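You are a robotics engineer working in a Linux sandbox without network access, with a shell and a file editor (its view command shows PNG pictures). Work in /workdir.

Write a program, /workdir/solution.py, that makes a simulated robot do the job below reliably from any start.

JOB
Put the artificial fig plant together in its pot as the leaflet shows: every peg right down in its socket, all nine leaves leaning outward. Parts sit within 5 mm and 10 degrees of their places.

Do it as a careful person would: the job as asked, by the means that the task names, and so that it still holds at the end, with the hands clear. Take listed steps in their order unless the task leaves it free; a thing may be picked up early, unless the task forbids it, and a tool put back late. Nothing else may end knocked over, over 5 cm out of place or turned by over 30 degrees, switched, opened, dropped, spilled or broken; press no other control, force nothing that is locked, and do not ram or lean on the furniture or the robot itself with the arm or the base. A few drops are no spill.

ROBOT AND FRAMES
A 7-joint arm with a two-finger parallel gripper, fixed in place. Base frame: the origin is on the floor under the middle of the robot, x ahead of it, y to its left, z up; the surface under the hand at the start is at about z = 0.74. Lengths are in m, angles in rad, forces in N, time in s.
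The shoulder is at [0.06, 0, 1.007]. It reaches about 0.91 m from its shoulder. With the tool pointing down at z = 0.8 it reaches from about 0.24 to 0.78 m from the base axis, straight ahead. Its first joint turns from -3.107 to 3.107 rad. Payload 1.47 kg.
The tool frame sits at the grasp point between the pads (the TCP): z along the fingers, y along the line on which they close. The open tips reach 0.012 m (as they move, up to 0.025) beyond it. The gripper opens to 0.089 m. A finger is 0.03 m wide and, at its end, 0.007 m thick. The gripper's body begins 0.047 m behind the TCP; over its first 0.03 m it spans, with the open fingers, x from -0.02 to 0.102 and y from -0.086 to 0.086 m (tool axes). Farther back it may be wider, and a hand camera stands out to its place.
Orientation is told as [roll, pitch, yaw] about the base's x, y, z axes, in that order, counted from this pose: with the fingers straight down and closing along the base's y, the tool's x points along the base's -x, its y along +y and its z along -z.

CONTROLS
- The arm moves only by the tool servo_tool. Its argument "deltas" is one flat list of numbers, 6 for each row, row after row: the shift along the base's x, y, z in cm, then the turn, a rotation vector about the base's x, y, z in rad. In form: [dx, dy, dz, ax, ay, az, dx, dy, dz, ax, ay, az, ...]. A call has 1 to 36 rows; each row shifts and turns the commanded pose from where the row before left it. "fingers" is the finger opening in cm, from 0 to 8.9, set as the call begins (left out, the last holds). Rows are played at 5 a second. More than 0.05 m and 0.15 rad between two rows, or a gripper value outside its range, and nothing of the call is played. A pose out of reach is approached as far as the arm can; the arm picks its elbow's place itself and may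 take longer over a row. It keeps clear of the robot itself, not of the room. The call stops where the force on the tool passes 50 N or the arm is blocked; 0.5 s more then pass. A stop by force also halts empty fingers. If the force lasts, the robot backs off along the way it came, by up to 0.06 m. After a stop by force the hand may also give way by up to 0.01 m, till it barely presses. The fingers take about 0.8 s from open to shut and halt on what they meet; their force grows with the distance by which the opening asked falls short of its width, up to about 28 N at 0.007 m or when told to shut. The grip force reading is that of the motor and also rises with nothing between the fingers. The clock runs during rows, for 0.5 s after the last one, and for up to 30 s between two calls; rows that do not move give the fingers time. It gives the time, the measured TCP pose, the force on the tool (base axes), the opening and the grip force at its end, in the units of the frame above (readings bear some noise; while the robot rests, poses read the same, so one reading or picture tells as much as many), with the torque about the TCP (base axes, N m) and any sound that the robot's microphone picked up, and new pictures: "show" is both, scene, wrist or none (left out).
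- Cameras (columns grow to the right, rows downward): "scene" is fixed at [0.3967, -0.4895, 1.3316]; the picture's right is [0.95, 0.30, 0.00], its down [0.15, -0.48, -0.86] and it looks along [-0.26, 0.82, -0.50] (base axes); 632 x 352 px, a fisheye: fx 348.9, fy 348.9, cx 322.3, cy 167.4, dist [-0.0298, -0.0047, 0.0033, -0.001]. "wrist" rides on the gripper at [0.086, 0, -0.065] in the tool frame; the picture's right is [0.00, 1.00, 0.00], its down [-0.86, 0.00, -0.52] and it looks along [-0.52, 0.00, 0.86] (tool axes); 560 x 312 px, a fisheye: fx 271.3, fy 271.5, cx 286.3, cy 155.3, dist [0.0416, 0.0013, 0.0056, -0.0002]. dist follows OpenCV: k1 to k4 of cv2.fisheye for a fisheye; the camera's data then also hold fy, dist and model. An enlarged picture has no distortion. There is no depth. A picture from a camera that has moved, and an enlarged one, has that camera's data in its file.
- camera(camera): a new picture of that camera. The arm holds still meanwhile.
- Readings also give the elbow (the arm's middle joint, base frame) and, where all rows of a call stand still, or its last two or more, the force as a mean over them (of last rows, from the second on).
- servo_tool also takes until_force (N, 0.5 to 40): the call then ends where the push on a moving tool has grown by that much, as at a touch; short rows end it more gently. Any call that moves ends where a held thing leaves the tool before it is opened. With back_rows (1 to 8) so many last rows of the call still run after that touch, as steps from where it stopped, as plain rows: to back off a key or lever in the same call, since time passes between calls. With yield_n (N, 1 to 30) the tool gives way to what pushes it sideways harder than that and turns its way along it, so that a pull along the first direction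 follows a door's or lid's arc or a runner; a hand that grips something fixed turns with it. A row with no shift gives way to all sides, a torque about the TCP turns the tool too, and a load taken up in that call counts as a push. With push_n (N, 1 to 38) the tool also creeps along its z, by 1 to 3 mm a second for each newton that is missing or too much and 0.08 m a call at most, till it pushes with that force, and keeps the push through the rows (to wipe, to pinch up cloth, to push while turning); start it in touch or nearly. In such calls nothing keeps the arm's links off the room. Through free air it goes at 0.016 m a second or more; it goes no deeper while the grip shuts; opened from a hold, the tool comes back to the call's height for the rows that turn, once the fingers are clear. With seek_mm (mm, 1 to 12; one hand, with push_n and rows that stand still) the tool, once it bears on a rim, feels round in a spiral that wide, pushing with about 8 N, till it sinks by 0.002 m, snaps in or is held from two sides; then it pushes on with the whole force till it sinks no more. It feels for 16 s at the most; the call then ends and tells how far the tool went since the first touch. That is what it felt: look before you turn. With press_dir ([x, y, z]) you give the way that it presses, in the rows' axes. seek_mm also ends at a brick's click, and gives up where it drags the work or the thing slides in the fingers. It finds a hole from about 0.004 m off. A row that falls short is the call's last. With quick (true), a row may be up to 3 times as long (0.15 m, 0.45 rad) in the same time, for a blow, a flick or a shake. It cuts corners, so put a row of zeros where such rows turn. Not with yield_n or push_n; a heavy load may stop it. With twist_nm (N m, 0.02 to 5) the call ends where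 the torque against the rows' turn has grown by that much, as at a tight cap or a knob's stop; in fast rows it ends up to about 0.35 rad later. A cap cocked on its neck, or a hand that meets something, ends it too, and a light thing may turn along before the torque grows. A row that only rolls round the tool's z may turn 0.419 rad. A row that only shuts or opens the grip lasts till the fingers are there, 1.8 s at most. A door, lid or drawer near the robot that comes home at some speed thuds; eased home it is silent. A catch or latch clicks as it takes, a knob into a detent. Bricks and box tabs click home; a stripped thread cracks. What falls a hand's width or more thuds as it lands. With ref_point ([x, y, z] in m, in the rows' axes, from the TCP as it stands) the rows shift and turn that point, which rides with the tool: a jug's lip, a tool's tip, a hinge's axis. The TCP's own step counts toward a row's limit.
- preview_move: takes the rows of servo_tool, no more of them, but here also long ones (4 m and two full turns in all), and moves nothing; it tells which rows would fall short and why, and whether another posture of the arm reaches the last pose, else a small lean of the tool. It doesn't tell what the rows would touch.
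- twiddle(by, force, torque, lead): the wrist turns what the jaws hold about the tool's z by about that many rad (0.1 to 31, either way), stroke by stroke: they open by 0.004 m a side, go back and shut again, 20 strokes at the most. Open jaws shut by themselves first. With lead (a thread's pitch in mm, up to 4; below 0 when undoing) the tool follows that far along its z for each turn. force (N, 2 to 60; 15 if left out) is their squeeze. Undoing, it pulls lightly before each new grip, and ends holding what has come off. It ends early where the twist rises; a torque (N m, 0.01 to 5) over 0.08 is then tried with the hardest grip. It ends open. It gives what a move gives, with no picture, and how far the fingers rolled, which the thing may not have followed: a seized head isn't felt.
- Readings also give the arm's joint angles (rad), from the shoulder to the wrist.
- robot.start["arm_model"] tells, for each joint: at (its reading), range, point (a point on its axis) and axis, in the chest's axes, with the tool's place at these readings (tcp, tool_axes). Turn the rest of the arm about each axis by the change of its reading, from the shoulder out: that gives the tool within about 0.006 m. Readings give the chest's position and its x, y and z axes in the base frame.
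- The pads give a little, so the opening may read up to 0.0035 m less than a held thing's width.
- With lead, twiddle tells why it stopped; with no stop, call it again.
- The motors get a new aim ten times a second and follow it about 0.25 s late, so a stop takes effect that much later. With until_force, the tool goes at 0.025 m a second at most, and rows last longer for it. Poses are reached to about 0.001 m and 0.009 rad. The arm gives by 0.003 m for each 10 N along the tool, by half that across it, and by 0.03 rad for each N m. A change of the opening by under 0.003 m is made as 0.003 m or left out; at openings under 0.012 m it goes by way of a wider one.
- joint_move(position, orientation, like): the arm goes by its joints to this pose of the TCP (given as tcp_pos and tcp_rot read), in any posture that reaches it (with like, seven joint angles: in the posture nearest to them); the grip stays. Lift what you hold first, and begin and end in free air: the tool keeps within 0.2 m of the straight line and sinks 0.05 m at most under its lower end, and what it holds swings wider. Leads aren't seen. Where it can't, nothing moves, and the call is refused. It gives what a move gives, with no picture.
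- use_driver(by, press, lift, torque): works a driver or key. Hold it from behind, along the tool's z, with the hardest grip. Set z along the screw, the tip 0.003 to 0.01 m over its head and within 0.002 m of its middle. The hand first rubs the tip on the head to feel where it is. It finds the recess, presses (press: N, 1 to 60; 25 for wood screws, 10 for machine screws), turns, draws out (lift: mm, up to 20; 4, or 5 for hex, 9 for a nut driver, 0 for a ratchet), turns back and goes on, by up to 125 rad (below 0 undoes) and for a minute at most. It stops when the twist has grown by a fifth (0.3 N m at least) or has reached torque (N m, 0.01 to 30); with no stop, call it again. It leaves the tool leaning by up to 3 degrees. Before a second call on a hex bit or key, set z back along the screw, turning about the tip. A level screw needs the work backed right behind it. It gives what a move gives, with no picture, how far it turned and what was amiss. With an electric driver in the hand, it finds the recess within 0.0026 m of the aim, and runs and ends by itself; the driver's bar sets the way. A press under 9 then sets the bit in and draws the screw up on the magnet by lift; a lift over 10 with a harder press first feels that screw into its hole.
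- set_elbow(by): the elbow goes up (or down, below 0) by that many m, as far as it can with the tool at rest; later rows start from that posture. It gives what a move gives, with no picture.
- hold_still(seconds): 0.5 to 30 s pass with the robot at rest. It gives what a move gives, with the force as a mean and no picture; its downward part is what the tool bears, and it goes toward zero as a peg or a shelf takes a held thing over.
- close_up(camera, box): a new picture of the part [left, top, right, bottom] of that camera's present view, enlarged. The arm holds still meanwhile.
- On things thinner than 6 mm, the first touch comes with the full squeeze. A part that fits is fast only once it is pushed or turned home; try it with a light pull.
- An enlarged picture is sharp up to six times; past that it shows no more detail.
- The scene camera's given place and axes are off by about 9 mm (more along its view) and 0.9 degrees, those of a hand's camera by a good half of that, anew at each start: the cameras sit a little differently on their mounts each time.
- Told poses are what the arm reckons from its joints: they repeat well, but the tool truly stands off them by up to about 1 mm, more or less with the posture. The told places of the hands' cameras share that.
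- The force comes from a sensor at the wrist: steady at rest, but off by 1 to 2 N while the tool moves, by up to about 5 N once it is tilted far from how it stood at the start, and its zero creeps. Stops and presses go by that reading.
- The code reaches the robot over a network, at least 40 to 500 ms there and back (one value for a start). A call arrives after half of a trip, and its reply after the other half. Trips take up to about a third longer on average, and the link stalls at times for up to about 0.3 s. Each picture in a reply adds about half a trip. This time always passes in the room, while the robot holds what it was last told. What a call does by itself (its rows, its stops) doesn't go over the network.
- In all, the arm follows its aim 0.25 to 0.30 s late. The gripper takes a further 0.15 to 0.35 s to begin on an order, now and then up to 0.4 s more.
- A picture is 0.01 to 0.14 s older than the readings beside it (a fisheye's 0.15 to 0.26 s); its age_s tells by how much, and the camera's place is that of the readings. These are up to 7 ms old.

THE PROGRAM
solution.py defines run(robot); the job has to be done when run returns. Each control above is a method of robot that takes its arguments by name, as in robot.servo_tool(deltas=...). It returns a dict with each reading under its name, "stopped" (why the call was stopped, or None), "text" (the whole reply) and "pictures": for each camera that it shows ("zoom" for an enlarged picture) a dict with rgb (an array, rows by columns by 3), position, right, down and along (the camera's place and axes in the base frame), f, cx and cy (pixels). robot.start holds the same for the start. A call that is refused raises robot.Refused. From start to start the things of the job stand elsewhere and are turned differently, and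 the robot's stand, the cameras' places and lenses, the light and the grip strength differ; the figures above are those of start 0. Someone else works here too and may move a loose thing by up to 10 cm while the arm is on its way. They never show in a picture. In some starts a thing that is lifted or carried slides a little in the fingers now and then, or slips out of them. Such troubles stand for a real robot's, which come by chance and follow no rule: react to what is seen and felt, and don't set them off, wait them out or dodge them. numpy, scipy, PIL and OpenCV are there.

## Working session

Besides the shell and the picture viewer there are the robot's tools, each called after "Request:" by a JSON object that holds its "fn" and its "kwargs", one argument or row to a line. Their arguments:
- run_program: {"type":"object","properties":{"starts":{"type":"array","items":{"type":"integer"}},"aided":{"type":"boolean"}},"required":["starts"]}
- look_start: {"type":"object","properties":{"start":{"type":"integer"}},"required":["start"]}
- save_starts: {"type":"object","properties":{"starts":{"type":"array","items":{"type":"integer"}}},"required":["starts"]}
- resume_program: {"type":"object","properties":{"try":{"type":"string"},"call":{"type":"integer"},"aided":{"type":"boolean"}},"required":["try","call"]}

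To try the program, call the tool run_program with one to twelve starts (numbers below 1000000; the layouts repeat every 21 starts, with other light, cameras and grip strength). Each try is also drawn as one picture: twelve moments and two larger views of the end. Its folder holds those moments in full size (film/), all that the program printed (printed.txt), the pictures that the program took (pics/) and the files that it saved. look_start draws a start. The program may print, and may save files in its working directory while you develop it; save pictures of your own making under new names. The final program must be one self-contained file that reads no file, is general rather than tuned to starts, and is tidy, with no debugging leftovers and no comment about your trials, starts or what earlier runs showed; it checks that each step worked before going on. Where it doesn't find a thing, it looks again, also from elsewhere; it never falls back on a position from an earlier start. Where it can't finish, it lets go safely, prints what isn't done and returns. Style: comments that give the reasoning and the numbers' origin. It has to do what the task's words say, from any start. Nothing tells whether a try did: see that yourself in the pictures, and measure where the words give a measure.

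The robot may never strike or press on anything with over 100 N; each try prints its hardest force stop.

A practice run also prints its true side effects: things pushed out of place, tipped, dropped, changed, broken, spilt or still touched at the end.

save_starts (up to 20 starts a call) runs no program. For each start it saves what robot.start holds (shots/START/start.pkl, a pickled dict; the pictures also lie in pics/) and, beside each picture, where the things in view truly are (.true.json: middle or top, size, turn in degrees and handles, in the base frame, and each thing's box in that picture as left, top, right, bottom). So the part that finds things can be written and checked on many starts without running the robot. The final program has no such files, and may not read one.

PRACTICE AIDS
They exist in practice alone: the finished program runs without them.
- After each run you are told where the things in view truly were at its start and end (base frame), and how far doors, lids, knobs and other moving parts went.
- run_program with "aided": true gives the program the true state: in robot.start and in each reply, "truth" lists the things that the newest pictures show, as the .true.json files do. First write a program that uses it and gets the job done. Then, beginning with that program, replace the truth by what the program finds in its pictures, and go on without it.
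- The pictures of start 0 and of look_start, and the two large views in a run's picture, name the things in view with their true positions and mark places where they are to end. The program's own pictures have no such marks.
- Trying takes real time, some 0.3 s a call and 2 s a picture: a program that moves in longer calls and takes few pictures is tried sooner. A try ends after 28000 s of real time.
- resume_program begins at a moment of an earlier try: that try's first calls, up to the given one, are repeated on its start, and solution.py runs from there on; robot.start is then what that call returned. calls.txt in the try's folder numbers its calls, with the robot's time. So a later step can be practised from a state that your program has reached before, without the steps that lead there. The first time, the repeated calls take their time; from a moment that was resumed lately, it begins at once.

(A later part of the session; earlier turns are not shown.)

```bash
cd /workdir && cat src/e_find.py
```

```text
# ---------------------------------------------------------------- finding things
# Each picture is sorted into colour classes, and the pictures are cast back into a grid over the table. A thing
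# shows there as a patch of its own shape; its mesh is slid over the grid, and the best places are then checked
# against the edges in the pictures.

COLOUR = dict(leaf='green', bud='green', trunk='brown', gravel='black', pot='pale', holder='wood', leaflet='pale')
PARTS = ('gravel', 'trunk', 'leaf', 'bud')
LYING = (41, 52, 62)  # degrees by which the three leaves lean when they rest on peg and blade; from their meshes
ON_BACK = (-143, -134, -125)  # the same when they rest on stalk and midrib


def table_colour(views):
    """The top is the bluest thing of any size. It fills a quarter or more of pictures from over it, and its tint
    differs by about 0.15 between light and shade."""
    pixels = np.array([cv2.blur(view.rgb.astype(np.float32), (5, 5))[::4, ::4] + 2 for view in views]).reshape(-1, 3)
    pixels = pixels[pixels[:, 2] > 40]
    warm = np.log(pixels[:, 0] / pixels[:, 2])
    return np.median(pixels[warm < np.percentile(warm, 8) + 0.15], 0)


def classes(view, white):
    """How well each pixel fits each class, from 0 to 1. Colours count relative to the table's (`white`), which
    takes out the camera's cast; the bounds lie half way between the values measured on the things."""
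    r, g, b = np.moveaxis(np.log((cv2.GaussianBlur(view.rgb.astype(np.float32), (0, 0), 0.8) + 2) / white), -1, 0)
    warm, green, bright = r - b, g - (r + b) / 2, np.float32((r + g + b) / 3)
    spot = cv2.morphologyEx(bright, cv2.MORPH_BLACKHAT, cv2.getStructuringElement(cv2.MORPH_ELLIPSE, (15, 15)))

    def over(value, bound, soft):
        return np.clip((value - bound) / (2 * soft) + 0.5, 0, 1)

    leafy, woody = over(green, 0.2, 0.08), over(warm, 0.55, 0.1)
    grey = over(warm, 0.17, 0.07) * (1 - woody) * (1 - leafy)
    return dict(green=leafy, table=1 - over(warm, 0.17, 0.07), wood=woody * (1 - leafy),
                brown=over(warm, 0.45, 0.1) * (1 - leafy) * over(-bright, 0.5, 0.35),
                black=grey * over(-bright, 0.75, 0.15), pale=grey * over(bright, -0.65, 0.15),
                hole=cv2.dilate(over(spot, 0.6, 0.25), np.ones((3, 3))) * (1 - leafy))


class Grid:
    """For each cell over a stretch of table and each class, the share of the views that see that class there.
    The pixels of the fingers and of things already known do not count."""

    def __init__(self, views, white, names, known, low, high, cell, table):
        self.low, self.cell, self.table = np.asarray(low, float), cell, table
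        self.count = nx, ny, nz = np.ceil((high - self.low) / cell).astype(int)
        ground = self.low[:2] + cell * np.stack(np.meshgrid(np.arange(nx), np.arange(ny)), -1)
        sums = np.zeros((len(names) + 1, nz, ny, nx), np.float32)
        for view in views:
            eye, found = view.T[:3, 3], classes(view, white)
            image = np.stack([found[name] for name in names] + [np.ones(view.rgb.shape[:2])], -1).astype(np.float32)
            image[view.handed() | view.covered(known)] = 0
            u = view.project(np.dstack([ground, np.full((ny, nx), table)])).astype(np.float32)
            near = (1 / (((ground - eye[:2]) ** 2).sum(2) + (eye[2] - table) ** 2)).astype(np.float32)
            flat = cv2.remap(image, u[..., 0], u[..., 1], cv2.INTER_LINEAR) * near[..., None] ** 1.5
            cx, cy = (eye[:2] - self.low[:2]) / cell
            for k, z in enumerate(self.low[2] + cell * np.arange(nz)):
                s = (eye[2] - z) / (eye[2] - table)  # a higher layer is the table's picture shrunk towards the eye
                if s > 0.15:
                    layer = cv2.warpAffine(flat, np.array([[s, 0, cx - s * cx], [0, s, cy - s * cy]]), (nx, ny))
                    sums[:, k] += np.moveaxis(layer, -1, 0)
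        # A view from 0.4 m weighs 16. The 6 keeps what only one view shows from counting in full.
        sums[:-1] /= sums[-1] + 6
        self.share = dict(zip(names, sums))

    def places(self, cells):
        """The x and y of cells given as rows and columns."""
        return self.low[:2] + self.cell * np.asarray(cells)[:, ::-1]

    def score(self, poses, name, points, weights):
        X = (points @ poses[:, :3, :3].transpose(0, 2, 1) + poses[:, None, :3, 3] - self.low) / self.cell
        return ndimage.map_coordinates(self.share[name], X.T[::-1], order=1).T @ weights


def attitudes(thing):
    """The ways in which a thing may rest: its tilt, and heights (mm) of its lowest point above the table."""
    if thing.kind == 'leaf':  # in a holder; on peg and blade, maybe across a rail; on its back
        tilts = [LYING[thing.size] + d for d in (-14, 0, 14)] + [ON_BACK[thing.size] + d for d in (-12, 2)]
        return [(turn(y=DROOP), [RAIL - LEAF_PEG])] + [
            (turn(x=roll * DEG) @ turn(y=tilt * DEG), [0, 12, RAIL]) for tilt in tilts for roll in (-22, 0, 22)]
    if thing.kind == 'trunk':  # on its peg; on two cups with peg or top; on its top
        between_cups = turn(z=-(CUP_BEARING[thing.size] + 60) * DEG)
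        return [(turn(y=tilt * DEG) @ between_cups, [0, 6, RAIL]) for tilt in (0, 65, 85, 128, 180)]
    if thing.kind == 'bud':
        return [(np.eye(4), [0, RAIL - BUD_PEG]), (turn(y=88 * DEG), [0, 8, RAIL])]
    return [(np.eye(4), [0, 8, RAIL] if thing.kind == 'gravel' else [0])]


def stencil(thing, tilt, gap, count):
    """A class, with points (in the thing's axes) that should show it and points `gap` beside them that should
    not. The first weigh 1 in all and the others -1."""
    name, dense = COLOUR[thing.kind], apply(tilt, thing.shape.cloud(gap / 2))
    if thing.kind == 'leaflet':  # it hides what is behind it, so only its footprint stands out
        dense[:, 2] = 3 * MM
    if thing.kind == 'trunk' and lean(tilt) < 0.1:  # a trunk hardly shows against a holder, but its sockets do
        sockets = np.array([S[:3, 3] for S in cups(thing.size) + top(thing.size)[:1]])
        name, gap, dense = 'hole', 1.3 * gap, apply(tilt, sockets)
    random = np.random.default_rng(0)
    inside = dense[random.permutation(len(dense))[:count]]
    beside = (dense[:, None] + np.c_[circle(gap, 6), np.zeros(6)]).reshape(-1, 3)
    squeeze = (1, 1, 0.4)  # the views are from above, so they tell heights less well
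    beside = thinned(beside[cKDTree(dense * squeeze).query(beside * squeeze)[0] > 0.7 * gap], gap / 2)
    beside = beside[random.permutation(len(beside))[:count]]
    return (name, apply(inv(tilt), np.r_[inside, beside]),
            np.r_[np.full(len(inside), 1 / len(inside)), np.full(len(beside), -1 / len(beside))])


def guesses(grid, thing):
    """Poses at which a thing's shape shows in a grid, as things with a score."""
    gap, (nx, ny, _) = 1.8 * grid.cell, grid.count
    whole = dict(pot=1, gravel=1).get(thing.kind, 360)
    turns = np.arange(0, whole, 15 if thing.kind in ('leaf', 'bud') else 7.5) * DEG
    found = []
    for tilt, heights in attitudes(thing):
        name, points, weights = stencil(thing, tilt, gap, 70)
        share, stride = grid.share[name], 1 if name == 'hole' else 2
        cells = np.argwhere(ndimage.maximum_filter(share.max(0), 3)[::stride, ::stride] > 0.4) * stride
        centred = tilt @ pose(p=-points[weights > 0].mean(0))
        floor = grid.table - apply(centred, thing.shape.corners)[:, 2].min()
        tries = [shift(z=floor + height * MM) @ turn(z=a) @ centred for height in heights for a in turns]
        steps = [np.round((apply(T, points) - UP * grid.low[2]) / grid.cell).astype(int) @ (1, nx, nx * ny)
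                 for T in tries]
        scores = np.array([share.take((cells @ (nx, 1))[:, None] + step, mode='clip') @ weights for step in steps])
        for k, i in zip(*np.unravel_index(np.argsort(-scores, axis=None)[:400], scores.shape)):
            if scores[k, i] > 0.12:
                found.append((scores[k, i], shift(*grid.places(cells[i:i + 1])[0]) @ tries[k], tilt))
    kept, middles = [], np.zeros((0, 3))
    for score, T, tilt in sorted(found, key=lambda f: -f[0]):  # the best four unlike ones in each neighbourhood
        guess = thing.at(T)
        near = np.flatnonzero(norm(middles - guess.middle) < 5 * gap)
        if len(kept) < 48 and len(near) < 4 and not any(alike(guess, kept[k], 2.5 * gap) for k in near):
            guess.tilt = tilt
            kept, middles = kept + [guess], np.r_[middles, [guess.middle]]
    random = np.random.default_rng(0)
    for guess in kept:  # each is shaken into place by ever smaller random steps
        marks = stencil(thing, guess.tilt, gap, 160)
        free = np.array([1, 1, 1, 1, 1, 1] if lean(guess.tilt) > 0.1 else [1, 1, 0.3 * (thing.kind in PARTS), 0, 0, 1])
        for size in np.geomspace(1, 0.15, 14):
            steps = random.normal(size=(24, 6)) * free * size * grid.cell
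            steps[0] = 0
            poses = np.tile(guess.T, (len(steps), 1, 1))
            R = Rotation.from_rotvec(steps[:, 3:] * 1.5 / thing.shape.radius).as_matrix()
            poses[:, :3, :3] = R @ guess.T[:3, :3]
            poses[:, :3, 3] = guess.middle + steps[:, :3] + R @ (guess.T[:3, 3] - guess.middle)
            scores = grid.score(poses, *marks)
            guess.T, guess.score = poses[scores.argmax()], scores.max()
    return kept


def alike(a, b, within):
    """Whether two things are of one kind and lie in nearly the same way, allowing for their symmetry."""
    if a.name != b.name or norm(a.middle - b.middle) > within:
        return False
    order = dict(trunk=3, pot=24, gravel=24, bud=24).get(a.kind, 1)
    R = a.T[:3, :3].T @ b.T[:3, :3]
    spin = wrap(order * np.arctan2(R[1, 0] - R[0, 1], R[0, 0] + R[1, 1])) / order
    return np.hypot(np.arccos(np.clip(R[2, 2], -1, 1)), spin) * a.shape.radius < within


def shared(a, b, within):
    """The share of a's surface that lies near b's."""
    if norm(a.middle - b.middle) > a.shape.radius + b.shape.radius:
        return 0.0
    return (cKDTree(b.cloud(7 * MM)).query(a.cloud(7 * MM))[0] < within).mean()


def in_sight(thing, view, mask):
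    """The share of a thing that a view shows outside a mask."""
    X = thing.cloud(max(7 * MM, thing.shape.radius / 10))
    u = view.project(X)
    u = u[view.shows(u)].astype(int)
    return (~mask[u[:, 1], u[:, 0]]).sum() / len(X)


def best_views(thing, views, count):
    """The views that show most of a thing, and largest."""
    worth = np.array([in_sight(thing, view, view.handed()) / norm(thing.middle - view.T[:3, 3]) for view in views])
    return [views[k] for k in np.argsort(-worth)[:count] if worth[k] > 0.3 * worth.max()]


def settle(thing, views, others, reach, **how):
    """Fits a loose thing that may be about `reach` from where it is thought to be."""
    d = reach / 2 / MM
    a = min(d * MM / thing.shape.radius * 1.5 / DEG, 8)
    level = thing.kind not in PARTS
    tip = 0.2 if level else min(a, 2) if lean(thing.T) < 0.1 else a
    return fit(thing, views, others, [d, d, min(d, 2) if level else d, tip, tip, a], reach, **how)


def recognise(grid, views, wanted, known, enough):
    """Finds as many as it can of the wanted things (kinds and sizes, one entry for each), best first."""
    wanted, found = list(wanted), []
    pool = [g for kind, size in dict.fromkeys(wanted) for g in guesses(grid, Thing(kind, size))]
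    pool = [g for g in sorted(pool, key=lambda g: -g.score) if g.score > 0.15]
    for _ in range(len(wanted) + 6):
        pool = [g for g in pool if (g.kind, g.size) in wanted]
        if not pool:
            break
        rivals = pool[:1]
        for g in pool[1:]:
            if len(rivals) < 5 and g.score > 0.6 * pool[0].score and shared(g, pool[0], 3 * grid.cell) > 0.4:
                if not any(alike(g, r, 2 * grid.cell) for r in rivals):
                    rivals.append(g)
        pool = [g for g in pool if not any(alike(g, r, 2 * grid.cell) for r in rivals)]
        for g in rivals:
            chosen = best_views(g, views, 4)
            g.agreement = settle(g, chosen, known + found, 2 * grid.cell, starts=16, count=200) if chosen else 0
            if g.kind == 'leaflet' and chosen:  # turned round, it shows only one edge, which fits any printed line
                g.agreement *= min(sum(trace.silhouette.sum() for trace in g.traces) / 120, 1)
            # An outline may also fit by slipping onto a thing found before, or onto a smaller copy in front of it.
            twins = [t for t in known + found if COLOUR[t.kind] == COLOUR[g.kind] and t.kind != 'leaflet'
                     and norm(t.middle - g.middle) < 0.15]
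            if twins and sum(in_sight(g, v, v.covered(twins)) - 0.3 * in_sight(g, v, v.handed()) for v in chosen) < 0:
                g.agreement = 0
        best = max(rivals, key=lambda g: g.agreement + 0.3 * g.score)
        if best.agreement > enough:
            wanted.remove((best.kind, best.size))
            found.append(best)
            pool = [g for g in pool if shared(g, best, 3 * grid.cell) < 0.5]
    return found


def inside(edge, place):
    """How far a point lies within the table's edge."""
    return cv2.pointPolygonTest(edge.astype(np.float32), (float(place[0]), float(place[1])), True)


class Scene:
    """The table and the things known on it."""

    def __init__(self, views, table):
        self.things, self.table = [], table
        self.white = table_colour(views)
        grid = Grid(views, self.white, ['table'], [], (-1.25, -1.25, table), (1.25, 1.25, table + MM), 0.01, table)
        stand = np.hypot(*np.indices(grid.count[:2]) * grid.cell + grid.low[0]) < 0.25  # its grey may look blue
        patches = ndimage.label(ndimage.binary_opening((grid.share['table'][0] > 0.4) & ~stand, iterations=2))[0]
        areas = np.bincount(patches.ravel()) * (np.arange(patches.max() + 1) > 0)
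        # The things on it may cut the top into patches; stray blue elsewhere is small or far from the largest.
        near = np.unique(patches[ndimage.distance_transform_edt(patches != areas.argmax()) < 0.25 / grid.cell])
        top = grid.places(np.argwhere(np.isin(patches, near[areas[near] * grid.cell ** 2 > 0.012])))
        self.edge = cv2.convexHull(top.astype(np.float32))[:, 0].astype(float)

    def find(self, views, wanted, around=None):
        """Adds and returns those of the wanted things that the views show, on all the table or round a point."""
        wanted, low, high = list(wanted), self.edge.min(0) - 0.06, self.edge.max(0) + 0.06
        count = len(self.things)
        if around is not None:
            low, high = np.maximum(low, around[:2] - 0.32), np.minimum(high, around[:2] + 0.32)

        def take(grid, kinds, enough):
            for thing in recognise(grid, views, [w for w in wanted if w[0] in kinds], self.things, enough):
                wanted.remove((thing.kind, thing.size))
                self.things.append(thing)

        if any(kind not in PARTS for kind, _ in wanted):
            grid = Grid(views, self.white, ['wood', 'pale'], self.things, np.r_[low, self.table],
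                        np.r_[high, self.table + 0.28], 0.01, self.table)
            on_table = np.zeros(grid.count[1::-1], np.uint8)  # the floor is wood as well
            cv2.fillConvexPoly(on_table, ((self.edge - low) / grid.cell).round().astype(np.int32), 1)
            for share in grid.share.values():
                share *= ndimage.binary_dilation(on_table, iterations=4)
            for kind, enough in (('pot', 0.45), ('holder', 0.4), ('leaflet', 0.75)):
                take(grid, [kind], enough)
        # What is found in one round is masked in the next, which brings out what it half hid.
        for enough in (0.75, 0.62, 0.55):
            if any(kind in PARTS for kind, _ in wanted):
                grid = Grid(views, self.white, ['green', 'brown', 'black', 'hole'],
                            [t for t in self.things if t.kind != 'holder'], np.r_[low, self.table - 0.016],
                            np.r_[high, self.table + 0.13], 0.004, self.table)
                take(grid, ['leaf', 'bud'], enough)
                take(grid, ['gravel'], enough)
                take(grid, ['trunk'], enough - 0.12)  # brown on wood has weak edges
        return self.things[count:]

    def without(self, things):
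        scene = copy.copy(self)
        scene.things = [t for t in self.things if t not in things]
        return scene

    def gone(self, thing, view):
        """Whether a fisheye picture shows that a thing is no longer where it was."""
        if in_sight(thing, view, view.handed()) < 0.6:
            return False
        trial = thing.at(thing.T)
        agrees = settle(trial, [view], [t for t in self.things if t is not thing], 4 * MM, starts=8, count=200)
        return agrees < 0.4 and sum(t.silhouette.sum() for t in trial.traces) > 50
```

```bash
cd /workdir && cat src/h_job.py
```

```text
# ---------------------------------------------------------------- the job

class Job:
    """Looks over the table, then moves one part at a time. Whatever goes wrong raises a Setback, after which
    `advance` goes on from what is then known."""
    PATIENCE = 16  # setbacks in a row, with no part added, before it gives up
    SEARCHES = 3   # the same for searches of the whole table that find nothing

    def __init__(self, robot):
        self.hand = Hand(robot)
        self.scene = self.plant = self.planner = None
        self.table = 0.74  # as the task gives it, until the pot has been measured
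        self.held = self.gripped = self.grasp = None  # a part, how it was gripped and how it was last seen to sit
        self.bound_for_plant = False
        self.way_back = None  # the pose to return to when the hand is down among things
        self.clues = []       # where things that are missing were last seen
        self.vain = 0         # searches in a row that did not find what is needed next
        self.doubt = False    # whether the plant has to be looked over before the hand comes near it

    # ------------------------------------------------------------ moving and looking

    @property
    def things(self):
        return self.scene.things if self.scene else []

    def router(self, opening=0.0):
        load = self.held and apply(inv(self.grasp.G), self.held.shape.cloud(7 * MM))
        floor = self.plant.cloud[:, 2].max() if self.doubt else 0.0
        return Router(self.hand.joints, Room(self.things, self.table), max(opening, self.hand.opening), load, floor,
                      self.scene and self.scene.edge)

    def move(self, T, posture=None, **how):
        """Moves the tool and makes sure that the load is still there. Tells whether the hand got to the end."""
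        arrived = self.hand.go(T, **how) if posture is None else self.hand.repose(T, posture)
        if self.held:
            self.held.T = self.hand.T @ inv(self.grasp.G)
            if self.hand.opening < self.grasp.width - 4 * MM:  # the pads give by 3.5 mm at most
                part, self.held = self.held, None
                self.clues.append(part.middle)
                self.mistrust_plant()
                raise Setback('the %s slipped out of the fingers' % part.name)
        return arrived

    def mistrust_plant(self):
        """After a mishap near it. The pot is so light that it slides away at a touch that cannot be felt."""
        if self.plant and norm(self.hand.T[:2, 3] - self.plant.pot.T[:2, 3]) < 0.3:
            self.doubt = True

    def creep(self, T, step=8 * MM):
        """A short move close to things."""
        if not self.move(T, step=step, swing=0.05, rest=3, until_force=10):
            if not self.held:
                self.hand.joints.barred.append(T)
            self.mistrust_plant()
            raise Setback('the hand met something')

    def withdraw(self):
        if self.way_back is not None:
            T, self.way_back = self.way_back, None
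            self.move(T, step=10 * MM, swing=0.05, rest=1)

    def reaches(self, T, opening=None):
        """Travels to a pose through free air, if there is a way."""
        self.withdraw()
        hand = self.hand
        stages = self.router(opening or 0.0).route(hand.T, hand.q, T)
        if stages is None:
            return False
        stopped = False
        with contextlib.suppress(hand.robot.Refused):
            stopped = not all(self.move(*stage) for stage in stages)
            if not stopped and hand.can_go(T):
                stopped = not self.move(T, rest=3, opening=opening)
                if not stopped:
                    return True
        hand.joints.barred.append(T)
        if stopped:
            self.mistrust_plant()
            raise Setback('the arm stopped short')
        return False

    def travel(self, *poses, opening=None):
        """Travels to the first of these poses that can be reached."""
        if not any(self.reaches(T, opening) for T in poses):
            self.hand.joints.barred += poses[:1]
            raise Setback('no free way for the hand')

    def ring(self, target, count, stances, above=0.0):
        """Goes round a target and yields at up to `count` stops. stances: distances and slants, best first."""
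        self.withdraw()
        router, stops = self.router(), []
        for heading in bearing(target) + (np.arange(count) + 0.5) * 2 * np.pi / count:
            for distance, slant in stances:
                T = viewpoint(target, distance, heading, slant * DEG, above)
                q = router.posture(T, 30 * MM)
                if q is not None:
                    stops.append((q[6], T))
                    break
        for _, T in sorted(stops, key=lambda stop: stop[0], reverse=bool(self.hand.q[6] > 0)):
            if self.reaches(T):
                yield T

    # ------------------------------------------------------------ finding things

    def sweep(self):
        """Fisheye pictures of the whole table, from two arcs round the robot that end where the table does. The
        picture's long side lies along the radius, and the fingers are shut to hide little."""
        hand, views = self.hand, []
        start = angle = bearing(hand.T[:3, 3])
        white = table_colour([hand.lens])

        def stop(radius, height, side):
            eye = np.array([0.06 + radius * np.cos(angle), radius * np.sin(angle), self.table + height])
            return viewpoint(eye, 0, angle + side * np.pi / 2, 12 * DEG)

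        inner, outer = (0.38, 0.35, 1), (0.57, 0.39, -1)
        hand.grip(0)
        posture = hand.joints.solve(stop(*inner))
        if posture is not None:  # the arm may start with its elbow to one side
            with contextlib.suppress(hand.robot.Refused):
                hand.repose(stop(*inner), posture)
        # The top fills 0.25 to 0.5 of a picture from over it, and under 0.1 once the outer arc has left it.
        for arc, way, ended in ((inner, -1, lambda blue: blue < 0.2),
                                (outer, 1, lambda blue: blue < 0.12 and angle > start),
                                (inner, -1, lambda blue: angle < start + 0.45)):
            blue = 1.0
            while True:
                with contextlib.suppress(Setback):  # the pictures overlap widely, so a stop may be left out
                    if self.reaches(stop(*arc)):
                        views.append(hand.look())
                        blue = (classes(views[-1], white)['table'] * ~views[-1].handed()).mean()
                if ended(blue) or way * (angle - start) > 2.1:
                    break
                angle += way * 17 * DEG
        return views

    def survey(self):
        hand = self.hand
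        hand.locate_camera()
        views = self.sweep()
        if len(views) < 6:
            raise Setback('the hand cannot get over the table')
        hand.read_mount([hand.lens] + views)
        scene = self.scene = Scene(views, self.table)
        # The pot and the holders are large and are seen from all round, so they tell how the camera is turned.
        scene.find(views, FIXTURES[:3])
        hand.calibrate([hand.lens, views[0]], [(t, best_views(t, views, 6)) for t in scene.things], 6 * MM, views)
        for thing in scene.things:
            settle(thing, best_views(thing, views, 4), scene.things, 2 * MM, starts=4)
        scene.find(views, self.missing())
        if self.missing():
            self.search(lambda: not self.missing())

    def missing(self):
        known = collections.Counter((t.kind, t.size) for t in self.things + [self.held] if t)
        return list((collections.Counter(FIXTURES + STEPS) - known).elements())

    def lose(self, thing):
        self.things.remove(thing)
        self.clues.append(thing.middle)

    def search(self, enough):
        """Looks for what is missing: where it was last seen, and then all over the table until it has enough."""
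        self.withdraw()
        self.hand.grip(0)
        low, high = self.scene.edge.min(0), self.scene.edge.max(0)
        places = [p for p in itertools.product(*(np.arange(a + 0.1, b, 0.2) for a, b in zip(low, high)))
                  if inside(self.scene.edge, p) > 0.05 and norm(p) < 0.8]
        clues, self.clues = self.clues, []
        places.sort(key=lambda p: norm(p - (clues[0] if clues else self.hand.T[:3, 3])[:2]))
        for k, place in enumerate(clues + places):
            if not self.missing() or k >= len(clues) and enough():
                return
            target = np.r_[place[:2], self.table + 0.02]
            views = [self.hand.look() for _ in self.ring(target, 6, ((0.33, 28), (0.42, 28), (0.5, 15), (0.42, 42)))]
            if views:
                for thing in [t for t in self.things if t.kind != 'leaflet' and not self.in_plant(t)]:
                    if norm(thing.middle - target) < 0.2 and all(
                            self.scene.gone(thing, view) for view in best_views(thing, views, 2) or views):
                        self.things.remove(thing)
                self.scene.find(views, self.missing(), target)

    def in_plant(self, thing):
        return self.plant is not None and thing in [self.plant.pot] + self.plant.parts

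    def gauge(self):
        """Measures the pot from close by. That gives the table's height, the turn of the three-sided socket and,
        with the fingers, the last word on how the camera sits."""
        hand = self.hand
        pot = next(t for t in self.things if t.kind == 'pot')
        boss = apply(pot.T, UP * POT_BOSS * MM)
        hand.grip(30 * MM)
        views = [hand.look(boss, 0.06) for _ in self.ring(boss, 4, ((0.19, 25), (0.25, 20), (0.32, 15)), 0.1)]
        if len(views) < 2 or fit(pot, views, self.things, [3, 3, 2, 0.2, 0.2, 0.1], 8 * MM) < 0.5:
            self.lose(pot)
            raise Setback('the pot is not where it was')
        hand.grip(20 * MM)
        hand.calibrate(views + [hand.look(apply(hand.T, UP * 0.01), 0.03)], [(pot, views)], 2.5 * MM, views)
        pot.T = pot.T @ turn(z=key_turn(pot, views))
        self.table = self.scene.table = pot.T[2, 3]
        self.plant, self.planner = Plant(pot), Planner(hand.joints, self.table, self.scene.edge)

    # ------------------------------------------------------------ looking the plant over

    def find_pot(self):
        """Finds the pot near where it stood, by looking in under the leaves."""
        pot = self.plant.pot
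        views = [self.hand.look() for _ in self.ring(pot.middle, 8, ((0.45, 42), (0.56, 42), (0.5, 28), (0.55, 15)))]
        found = self.scene.without([pot] + self.plant.parts).find(views, [('pot', None)], pot.middle)
        if not found:
            raise Setback('the pot is not to be seen')
        pot.T = shift(*(found[0].T - pot.T)[:2, 3]) @ pot.T
        self.plant.carry(pot)

    def review(self):
        """Looks at the plant from all round, and keeps in it only the parts that are down in their sockets."""
        plant, pot, X = self.plant, self.plant.pot, self.plant.cloud
        middle = np.r_[pot.T[:2, 3], max(X[:, 2].max() - 0.1, pot.middle[2])]
        stances = (0.3, 35), (0.36, 35), (0.4, 22), (0.45, 12)
        views = [self.hand.look(X, 0.015) for _ in self.ring(middle, 4, stances)]
        tries = [([d, d, 1, 0.1, 0.1, 0.1], 2 * d * MM) for d in (2, 7)]
        if len(views) < 2 or refit(pot, views, self.things, tries) < 0.5:
            self.find_pot()
            raise Setback('the pot had moved')
        plant.measure(views, self.things)
        self.doubt, astray = False, []
        for part in plant.parts[::-1]:
            if plant.on(part) or part.kind == 'gravel' and plant.parts[1:]:
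                continue  # what stands on it shows that it is in place
            agrees = fit_in_place(part, views, self.things)
            if agrees > 0.45 and seated(part, 3 * MM):  # from this far, heights are good to 1 mm
                plant.carry(part)
                continue
            plant.parts.remove(part)
            astray.append(part.name)
            if agrees < 0.6:
                self.lose(part)
        if astray:
            raise Setback('not in place: ' + ', '.join(astray))

    # ------------------------------------------------------------ taking a part

    def order(self):
        return Order(self.planner, self.plant, self.things)

    def close_look(self, part, *more):
        """An enlarged picture of a part's handle and what is near it, and of other points if given."""
        X = part.cloud(7 * MM)
        return self.hand.look(np.concatenate([X[norm(X - centre(part)) < 0.05], *more]), 4 * MM)

    def inspect(self, part, poses, opening):
        """Measures a loose part from the first of these poses that can be reached, or else from any side, and
        makes sure that its neighbours are still there too."""
        poses = poses + [viewpoint(part.middle, 0.25, bearing(part.middle) + heading * DEG, slant * DEG)
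                         for slant in (25, 50) for heading in (90, -90, 45, -45, 135, -135, 0)]
        router = self.router(opening)
        self.travel(*(T for T in poses if router.posture(T, 12 * MM) is not None), opening=opening)
        wide, view = self.hand.look(), self.hand.look(part.cloud(7 * MM), 12 * MM)
        moved = [t for t in self.things if t is not part and t.kind != 'leaflet' and not self.in_plant(t)
                 and norm(t.middle - centre(part)) < 0.25 and self.scene.gone(t, wide)]
        if all(settle(part, [view], self.things, reach) < 0.65 for reach in (6 * MM, 12 * MM, 4 * MM)):
            moved.append(part)
        for thing in moved:
            self.lose(thing)
        if moved:
            raise Setback('not where it was: ' + ', '.join(t.name for t in moved))
        return view

    def push(self, part):
        """Pushes a part that cannot be taken as it lies, and then looks for it anew."""
        part.parked += 1
        self.inspect(part, [], 0.0)
        plan = self.planner.push(part, [t for t in self.things if t is not part])
        if plan is None:
            raise Setback('no way to move the ' + part.name)
        start, end = plan
        self.travel(shift(z=STANDOFF) @ start, opening=0.0)
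        self.way_back = self.hand.T
        self.creep(start)
        self.lose(part)
        self.move(end, step=4 * MM, rest=1, until_force=10)
        self.way_back = shift(z=STANDOFF) @ self.hand.T
        self.hand.joints.barred.append(start)  # should this not have helped, it is tried in another way
        self.mistrust_plant()
        raise Setback('the %s had to be pushed free' % part.name)

    def take(self, part, for_plant):
        hand = self.hand

        def planned():
            plan = self.order().into_plant(part) if for_plant else self.order().aside(part)
            if plan is None:
                raise Setback('no way to take the %s as it lies' % part.name)
            return plan.grasp

        # One picture tells distance poorly, so the first is taken from beside the way in.
        grasp = planned()
        views = [self.inspect(part, [part.T @ grasp.G @ shift(0, side * aside, -back) for aside, back in (
            (0.08, 0.08), (0.06, 0.13), (0.04, 0.06)) for side in (1, -1)], grasp.opening)]
        grasp = planned()
        self.travel(part.T @ grasp.G @ shift(z=-STANDOFF), opening=grasp.opening)
        self.way_back = hand.T
        for back, reach in ((15 * MM, 4 * MM), (0, 2 * MM), (0, 1.5 * MM), (0, 1.5 * MM)):
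            view = self.close_look(part)
            if settle(part, views + [view], self.things, reach) < 0.5 or agreement(part.traces[-1:]) < 0.4:
                self.lose(part)
                raise Setback('the %s has moved' % part.name)
            if apart(hand.T @ shift(z=0.02), part.T @ grasp.G @ shift(z=0.02))[0] < 0.6 * MM:
                break
            self.creep(part.T @ grasp.G @ shift(z=-back))
        self.pinch(part, grasp)
        self.bound_for_plant = for_plant

    def pinch(self, part, grasp):
        hand = self.hand
        G, way = inv(part.T) @ hand.T, way_out(part)
        if not -3.5 * MM < hand.grip(0) - grasp.width < 2.5 * MM:
            hand.grip(grasp.opening)
            self.lose(part)
            raise Setback('the fingers did not close on the ' + part.name)
        self.things.remove(part)
        self.held, self.way_back, self.bound_for_plant = part, None, False
        self.grasp = self.gripped = Grasp(part, centred(part, G))
        self.move(shift(*way * STANDOFF) @ hand.T, step=8 * MM, rest=2)
        self.regard(self.close_look(part))

    def regard(self, view):
        """Measures how the held part sits; it may slide and pivot between the pads. One picture hardly tells
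        its distance, so that is kept as it was gripped unless the part has plainly moved."""
        part, G = self.held, self.gripped.G
        view = copy.copy(view)
        view.opening -= 1.6 * MM  # next to the pads their shadow hides the part's edges
        part.T = view.tool @ inv(G)
        pivot = jaws(part, G)
        sight = pivot[:3, 3] - apply(inv(part.T), view.T[:3, 3])
        pivot = pivot @ turn(y=np.arctan2(sight @ pivot[:3, 0], sight[2]))  # z along the line of sight
        tries = ([0.7, 0.3, 0.1, 1.5, 1, 1.5], 2 * MM), ([4, 0.3, 2, 4, 10, 4], 8 * MM)
        if refit(part, [view], self.things, tries, pivot) < 0.6:
            self.bound_for_plant = False
            raise Setback('the %s is not seen as it was gripped' % part.name)
        self.grasp = Grasp(part, inv(part.T) @ view.tool)
        distance, angle = apart(inv(G) @ pivot, inv(self.grasp.G) @ pivot)
        if distance > 1.5 * MM or angle > 4 * DEG:
            self.gripped = self.grasp

    # ------------------------------------------------------------ putting it in

    def sight(self, part, reach):
        """Measures a base with the part over it or in it. A trunk stands loosely and tips with its load."""
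        base = part.base
        X = base.cloud(7 * MM)
        view = self.close_look(part, X[X[:, 2] > X[:, 2].max() - 0.05])
        if part is self.held:
            part.T = view.tool @ inv(self.grasp.G)
        tip, spin = (0.2, 0.1) if base.kind == 'pot' else (1.5, 2)
        tries = [([d, d, d / 2, tip * wide, tip * wide, spin * wide], 2 * d * MM)
                 for d, wide in ((reach / MM / 2, 1), (3, 1.5), (8, 2))]
        start = base.T
        if refit(base, [view], self.things + [part], tries, np.eye(4)) < 0.55:
            base.T, self.doubt = start, True
            raise Setback('the plant is not where it was')
        self.plant.carry(base)
        return view

    def offset(self, reach):
        """Where the tip of the held part's peg is, from where it belongs and in the socket's axes."""
        part, tip = self.held, UP * -peg_length(self.held)
        self.regard(self.sight(part, reach))
        return apply(inv(part.place) @ part.T, tip) - tip

    def over_seat(self, height, nudge=(0, 0, 0)):
        """The tool's pose with the held part at a height over its seat. nudge: x and y (mm) and a tilt (degrees)."""
        tip = shift(z=-peg_length(self.held))
        return (self.held.place @ shift(nudge[0] * MM, nudge[1] * MM, height)
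                @ tip @ turn(y=nudge[2] * DEG) @ inv(tip) @ self.grasp.G)

    def lower(self, nudge):
        """Lines the peg up with its socket and pushes it in. Tells whether it went right down."""
        part, peg = self.held, peg_length(self.held)
        for _ in range(3):  # each move errs by about 0.4 mm; a leaf's slot takes 1.1 along and 0.7 across
            self.creep(self.over_seat(peg + 2.5 * MM, nudge), 4 * MM)
            if (abs(self.offset(1.5 * MM)[:2] / MM - nudge[:2]) < (0.6, 0.35)).all():
                break
        # The trunks give way under the push, so it aims well past the seat and ends by force.
        for push in (5, 8, 12):
            self.move(self.over_seat(-6 * MM, nudge), step=1.2 * MM, rest=1, until_force=push)
            height, nudge = self.offset(3 * MM)[2], (0, 0, 0)
            if not MM < height < peg - 5 * MM:  # else it is in the socket, but rubbing
                break
        if abs(height - peg) < 5 * MM:
            # It stands on the socket's rim. That tells what the picture cannot: how far it is from the camera.
            sight = unit(apply(part.T, -UP * peg) - (self.hand.T @ self.hand.mount)[:3, 3])
            part.T = shift(*sight * np.clip((peg - height) / (sight @ part.place[:3, 2]), -8 * MM, 8 * MM)) @ part.T
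            self.grasp = self.gripped = Grasp(part, inv(part.T) @ self.hand.T)
        return height < 2 * MM  # that is as well as one picture tells it

    def insert(self):
        plant, part, peg = self.plant, self.held, peg_length(self.held)
        part.base, seats = plant.base(part), plant.seats(part)
        costs = [self.planner.seat_cost(self.planner.socket_room(part.at(place), self.things), place, self.grasp)
                 for place in plant.places(part)]
        self.bound_for_plant = (plant.lacking[0] == (part.kind, part.size) and min(costs) < np.inf
                                and self.grasp.gap(self.grasp.trunk) > -1.5 * MM)
        if not self.bound_for_plant:
            raise Setback('the %s cannot go in as it is held' % part.name)
        part.seat = seats[np.argmin(costs)]
        # The first look is from over the whole plant, in case it has been moved.
        clear = max(plant.cloud[:, 2].max() + 10 * MM - part.place[2, 3], 35 * MM)
        self.travel(*(self.over_seat(peg + height) for height in (clear, 35 * MM, 15 * MM)))
        self.way_back = self.hand.T
        self.offset(5 * MM)
        self.creep(self.over_seat(peg + 10 * MM))
        self.offset(3 * MM)
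        tilt = 4 * (part.kind == 'leaf')  # then one edge of the peg finds the slot first
        if not any(map(self.lower, ((0, 0, 0), (0, 0, 0), (0, 0, tilt), (1.2, 0, -tilt), (-1.2, 0, 0)))):
            self.bound_for_plant = False
            raise Setback('the %s does not go in' % part.name)
        self.let_go(self.grasp.release)
        plant.attach(part, part.seat)
        self.doubt = True
        if fit_in_place(part, [self.sight(part, 6 * MM)], self.things) > 0.55 and seated(part, 1.5 * MM):
            plant.carry(part)
            self.doubt = not plant.lacking  # the finished plant is looked over once more

    def let_go(self, opening):
        """Opens the fingers and draws them back along their own length, as far as the arm reaches."""
        hand = self.hand
        self.things.append(self.held)
        self.held = self.way_back = None
        hand.grip(opening)
        ends = [hand.T @ shift(z=-share * STANDOFF) for share in (1, 0.75, 0.5)]
        self.move(next((T for T in ends if hand.joints.track(T, hand.q) is not None), ends[-1]), step=6 * MM, rest=3)

    def park(self):
        part, order = self.held, self.order()
        self.withdraw()
        end = self.planner.parking(part, self.grasp, self.things, lambda T: order.later(part, T))
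        if end is None:
            raise Setback('no room to put down the ' + part.name)
        self.travel(shift(z=STANDOFF) @ end @ self.grasp.G)
        self.way_back = self.hand.T
        with contextlib.suppress(Setback):
            self.regard(self.close_look(part))
        self.move(shift(z=6 * MM) @ end @ self.grasp.G, step=10 * MM, until_force=4)
        self.move(shift(z=-MM) @ end @ self.grasp.G, step=1.2 * MM, rest=1, until_force=3)
        part.parked += 1
        self.let_go(self.grasp.opening)
        part.T = settled(part, part.T)
        if settle(part, [self.hand.look(part.cloud(7 * MM), 15 * MM)], self.things, 8 * MM) < 0.65:
            self.lose(part)
            raise Setback('the %s did not stay as it was put down' % part.name)

    # ------------------------------------------------------------ all of it

    @property
    def lacking(self):
        return self.plant.lacking if self.plant else STEPS

    def at_hand(self):
        """Whether the thing that is needed next has been found."""
        due = self.lacking[0] if self.plant else FIXTURES[0]
        return any((t.kind, t.size) == due and not self.in_plant(t) for t in self.things)

    def advance(self):
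        """Does the next thing that is needed."""
        if self.scene is None:
            self.survey()
        elif self.held and self.bound_for_plant and not self.doubt:
            self.insert()
        elif self.held:
            self.park()
        elif self.doubt:
            self.review()
        elif self.clues or not self.at_hand():
            self.search(self.at_hand)
            self.vain = 0 if self.at_hand() else self.vain + 1
            if self.vain:
                raise Setback('not found: ' + ', '.join(Thing(*m).name for m in self.missing()))
        elif self.plant is None:
            self.gauge()
        else:
            part, how = self.order().next(*self.lacking[0])
            if how == 'push':
                self.push(part)
            else:
                self.take(part, how == 'in')

    def build(self):
        setbacks, fewest = 0, len(STEPS)
        while (self.lacking or self.doubt) and setbacks < self.PATIENCE and self.vain < self.SEARCHES:
            try:
                self.advance()
            except Exception as setback:  # also a refused call, or a fit that had nothing to work on
                print('Setback: %s.' % setback)
                setbacks += 1
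                if setbacks % 5 == 0:  # what was out of reach may not be from here
                    self.hand.joints.barred.clear()
            if len(self.lacking) < fewest:
                print('The %s is in.' % self.plant.parts[-1].name)
                setbacks, fewest = 0, len(self.lacking)
                self.hand.joints.barred.clear()

    def leave(self):
        """Puts down what is still in the hand, and lifts the hand clear of everything."""
            if self.held:
                self.park()
            self.withdraw()
            if self.held:
                drop = self.held.cloud(7 * MM)[:, 2].min() - self.table + 5 * MM
                self.move(shift(z=-drop) @ self.hand.T, step=4 * MM, rest=1, until_force=3)
                self.let_go(self.grasp.opening)
        up = self.router().rise(self.hand.T, self.hand.q, self.table + 0.4)  # the plant is 0.31 m high
        if up:
            self.hand.go(up[0], rest=2)


def run(robot):
    job = Job(robot)
    job.build()
    job.leave()
    if job.lacking:
        print('Not done. Still to be put in:', ', '.join(Thing(*step).name for step in job.lacking))
    else:
        print('All parts were put in, but the last check could not be made.' if job.doubt else 'The plant is complete.')
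```

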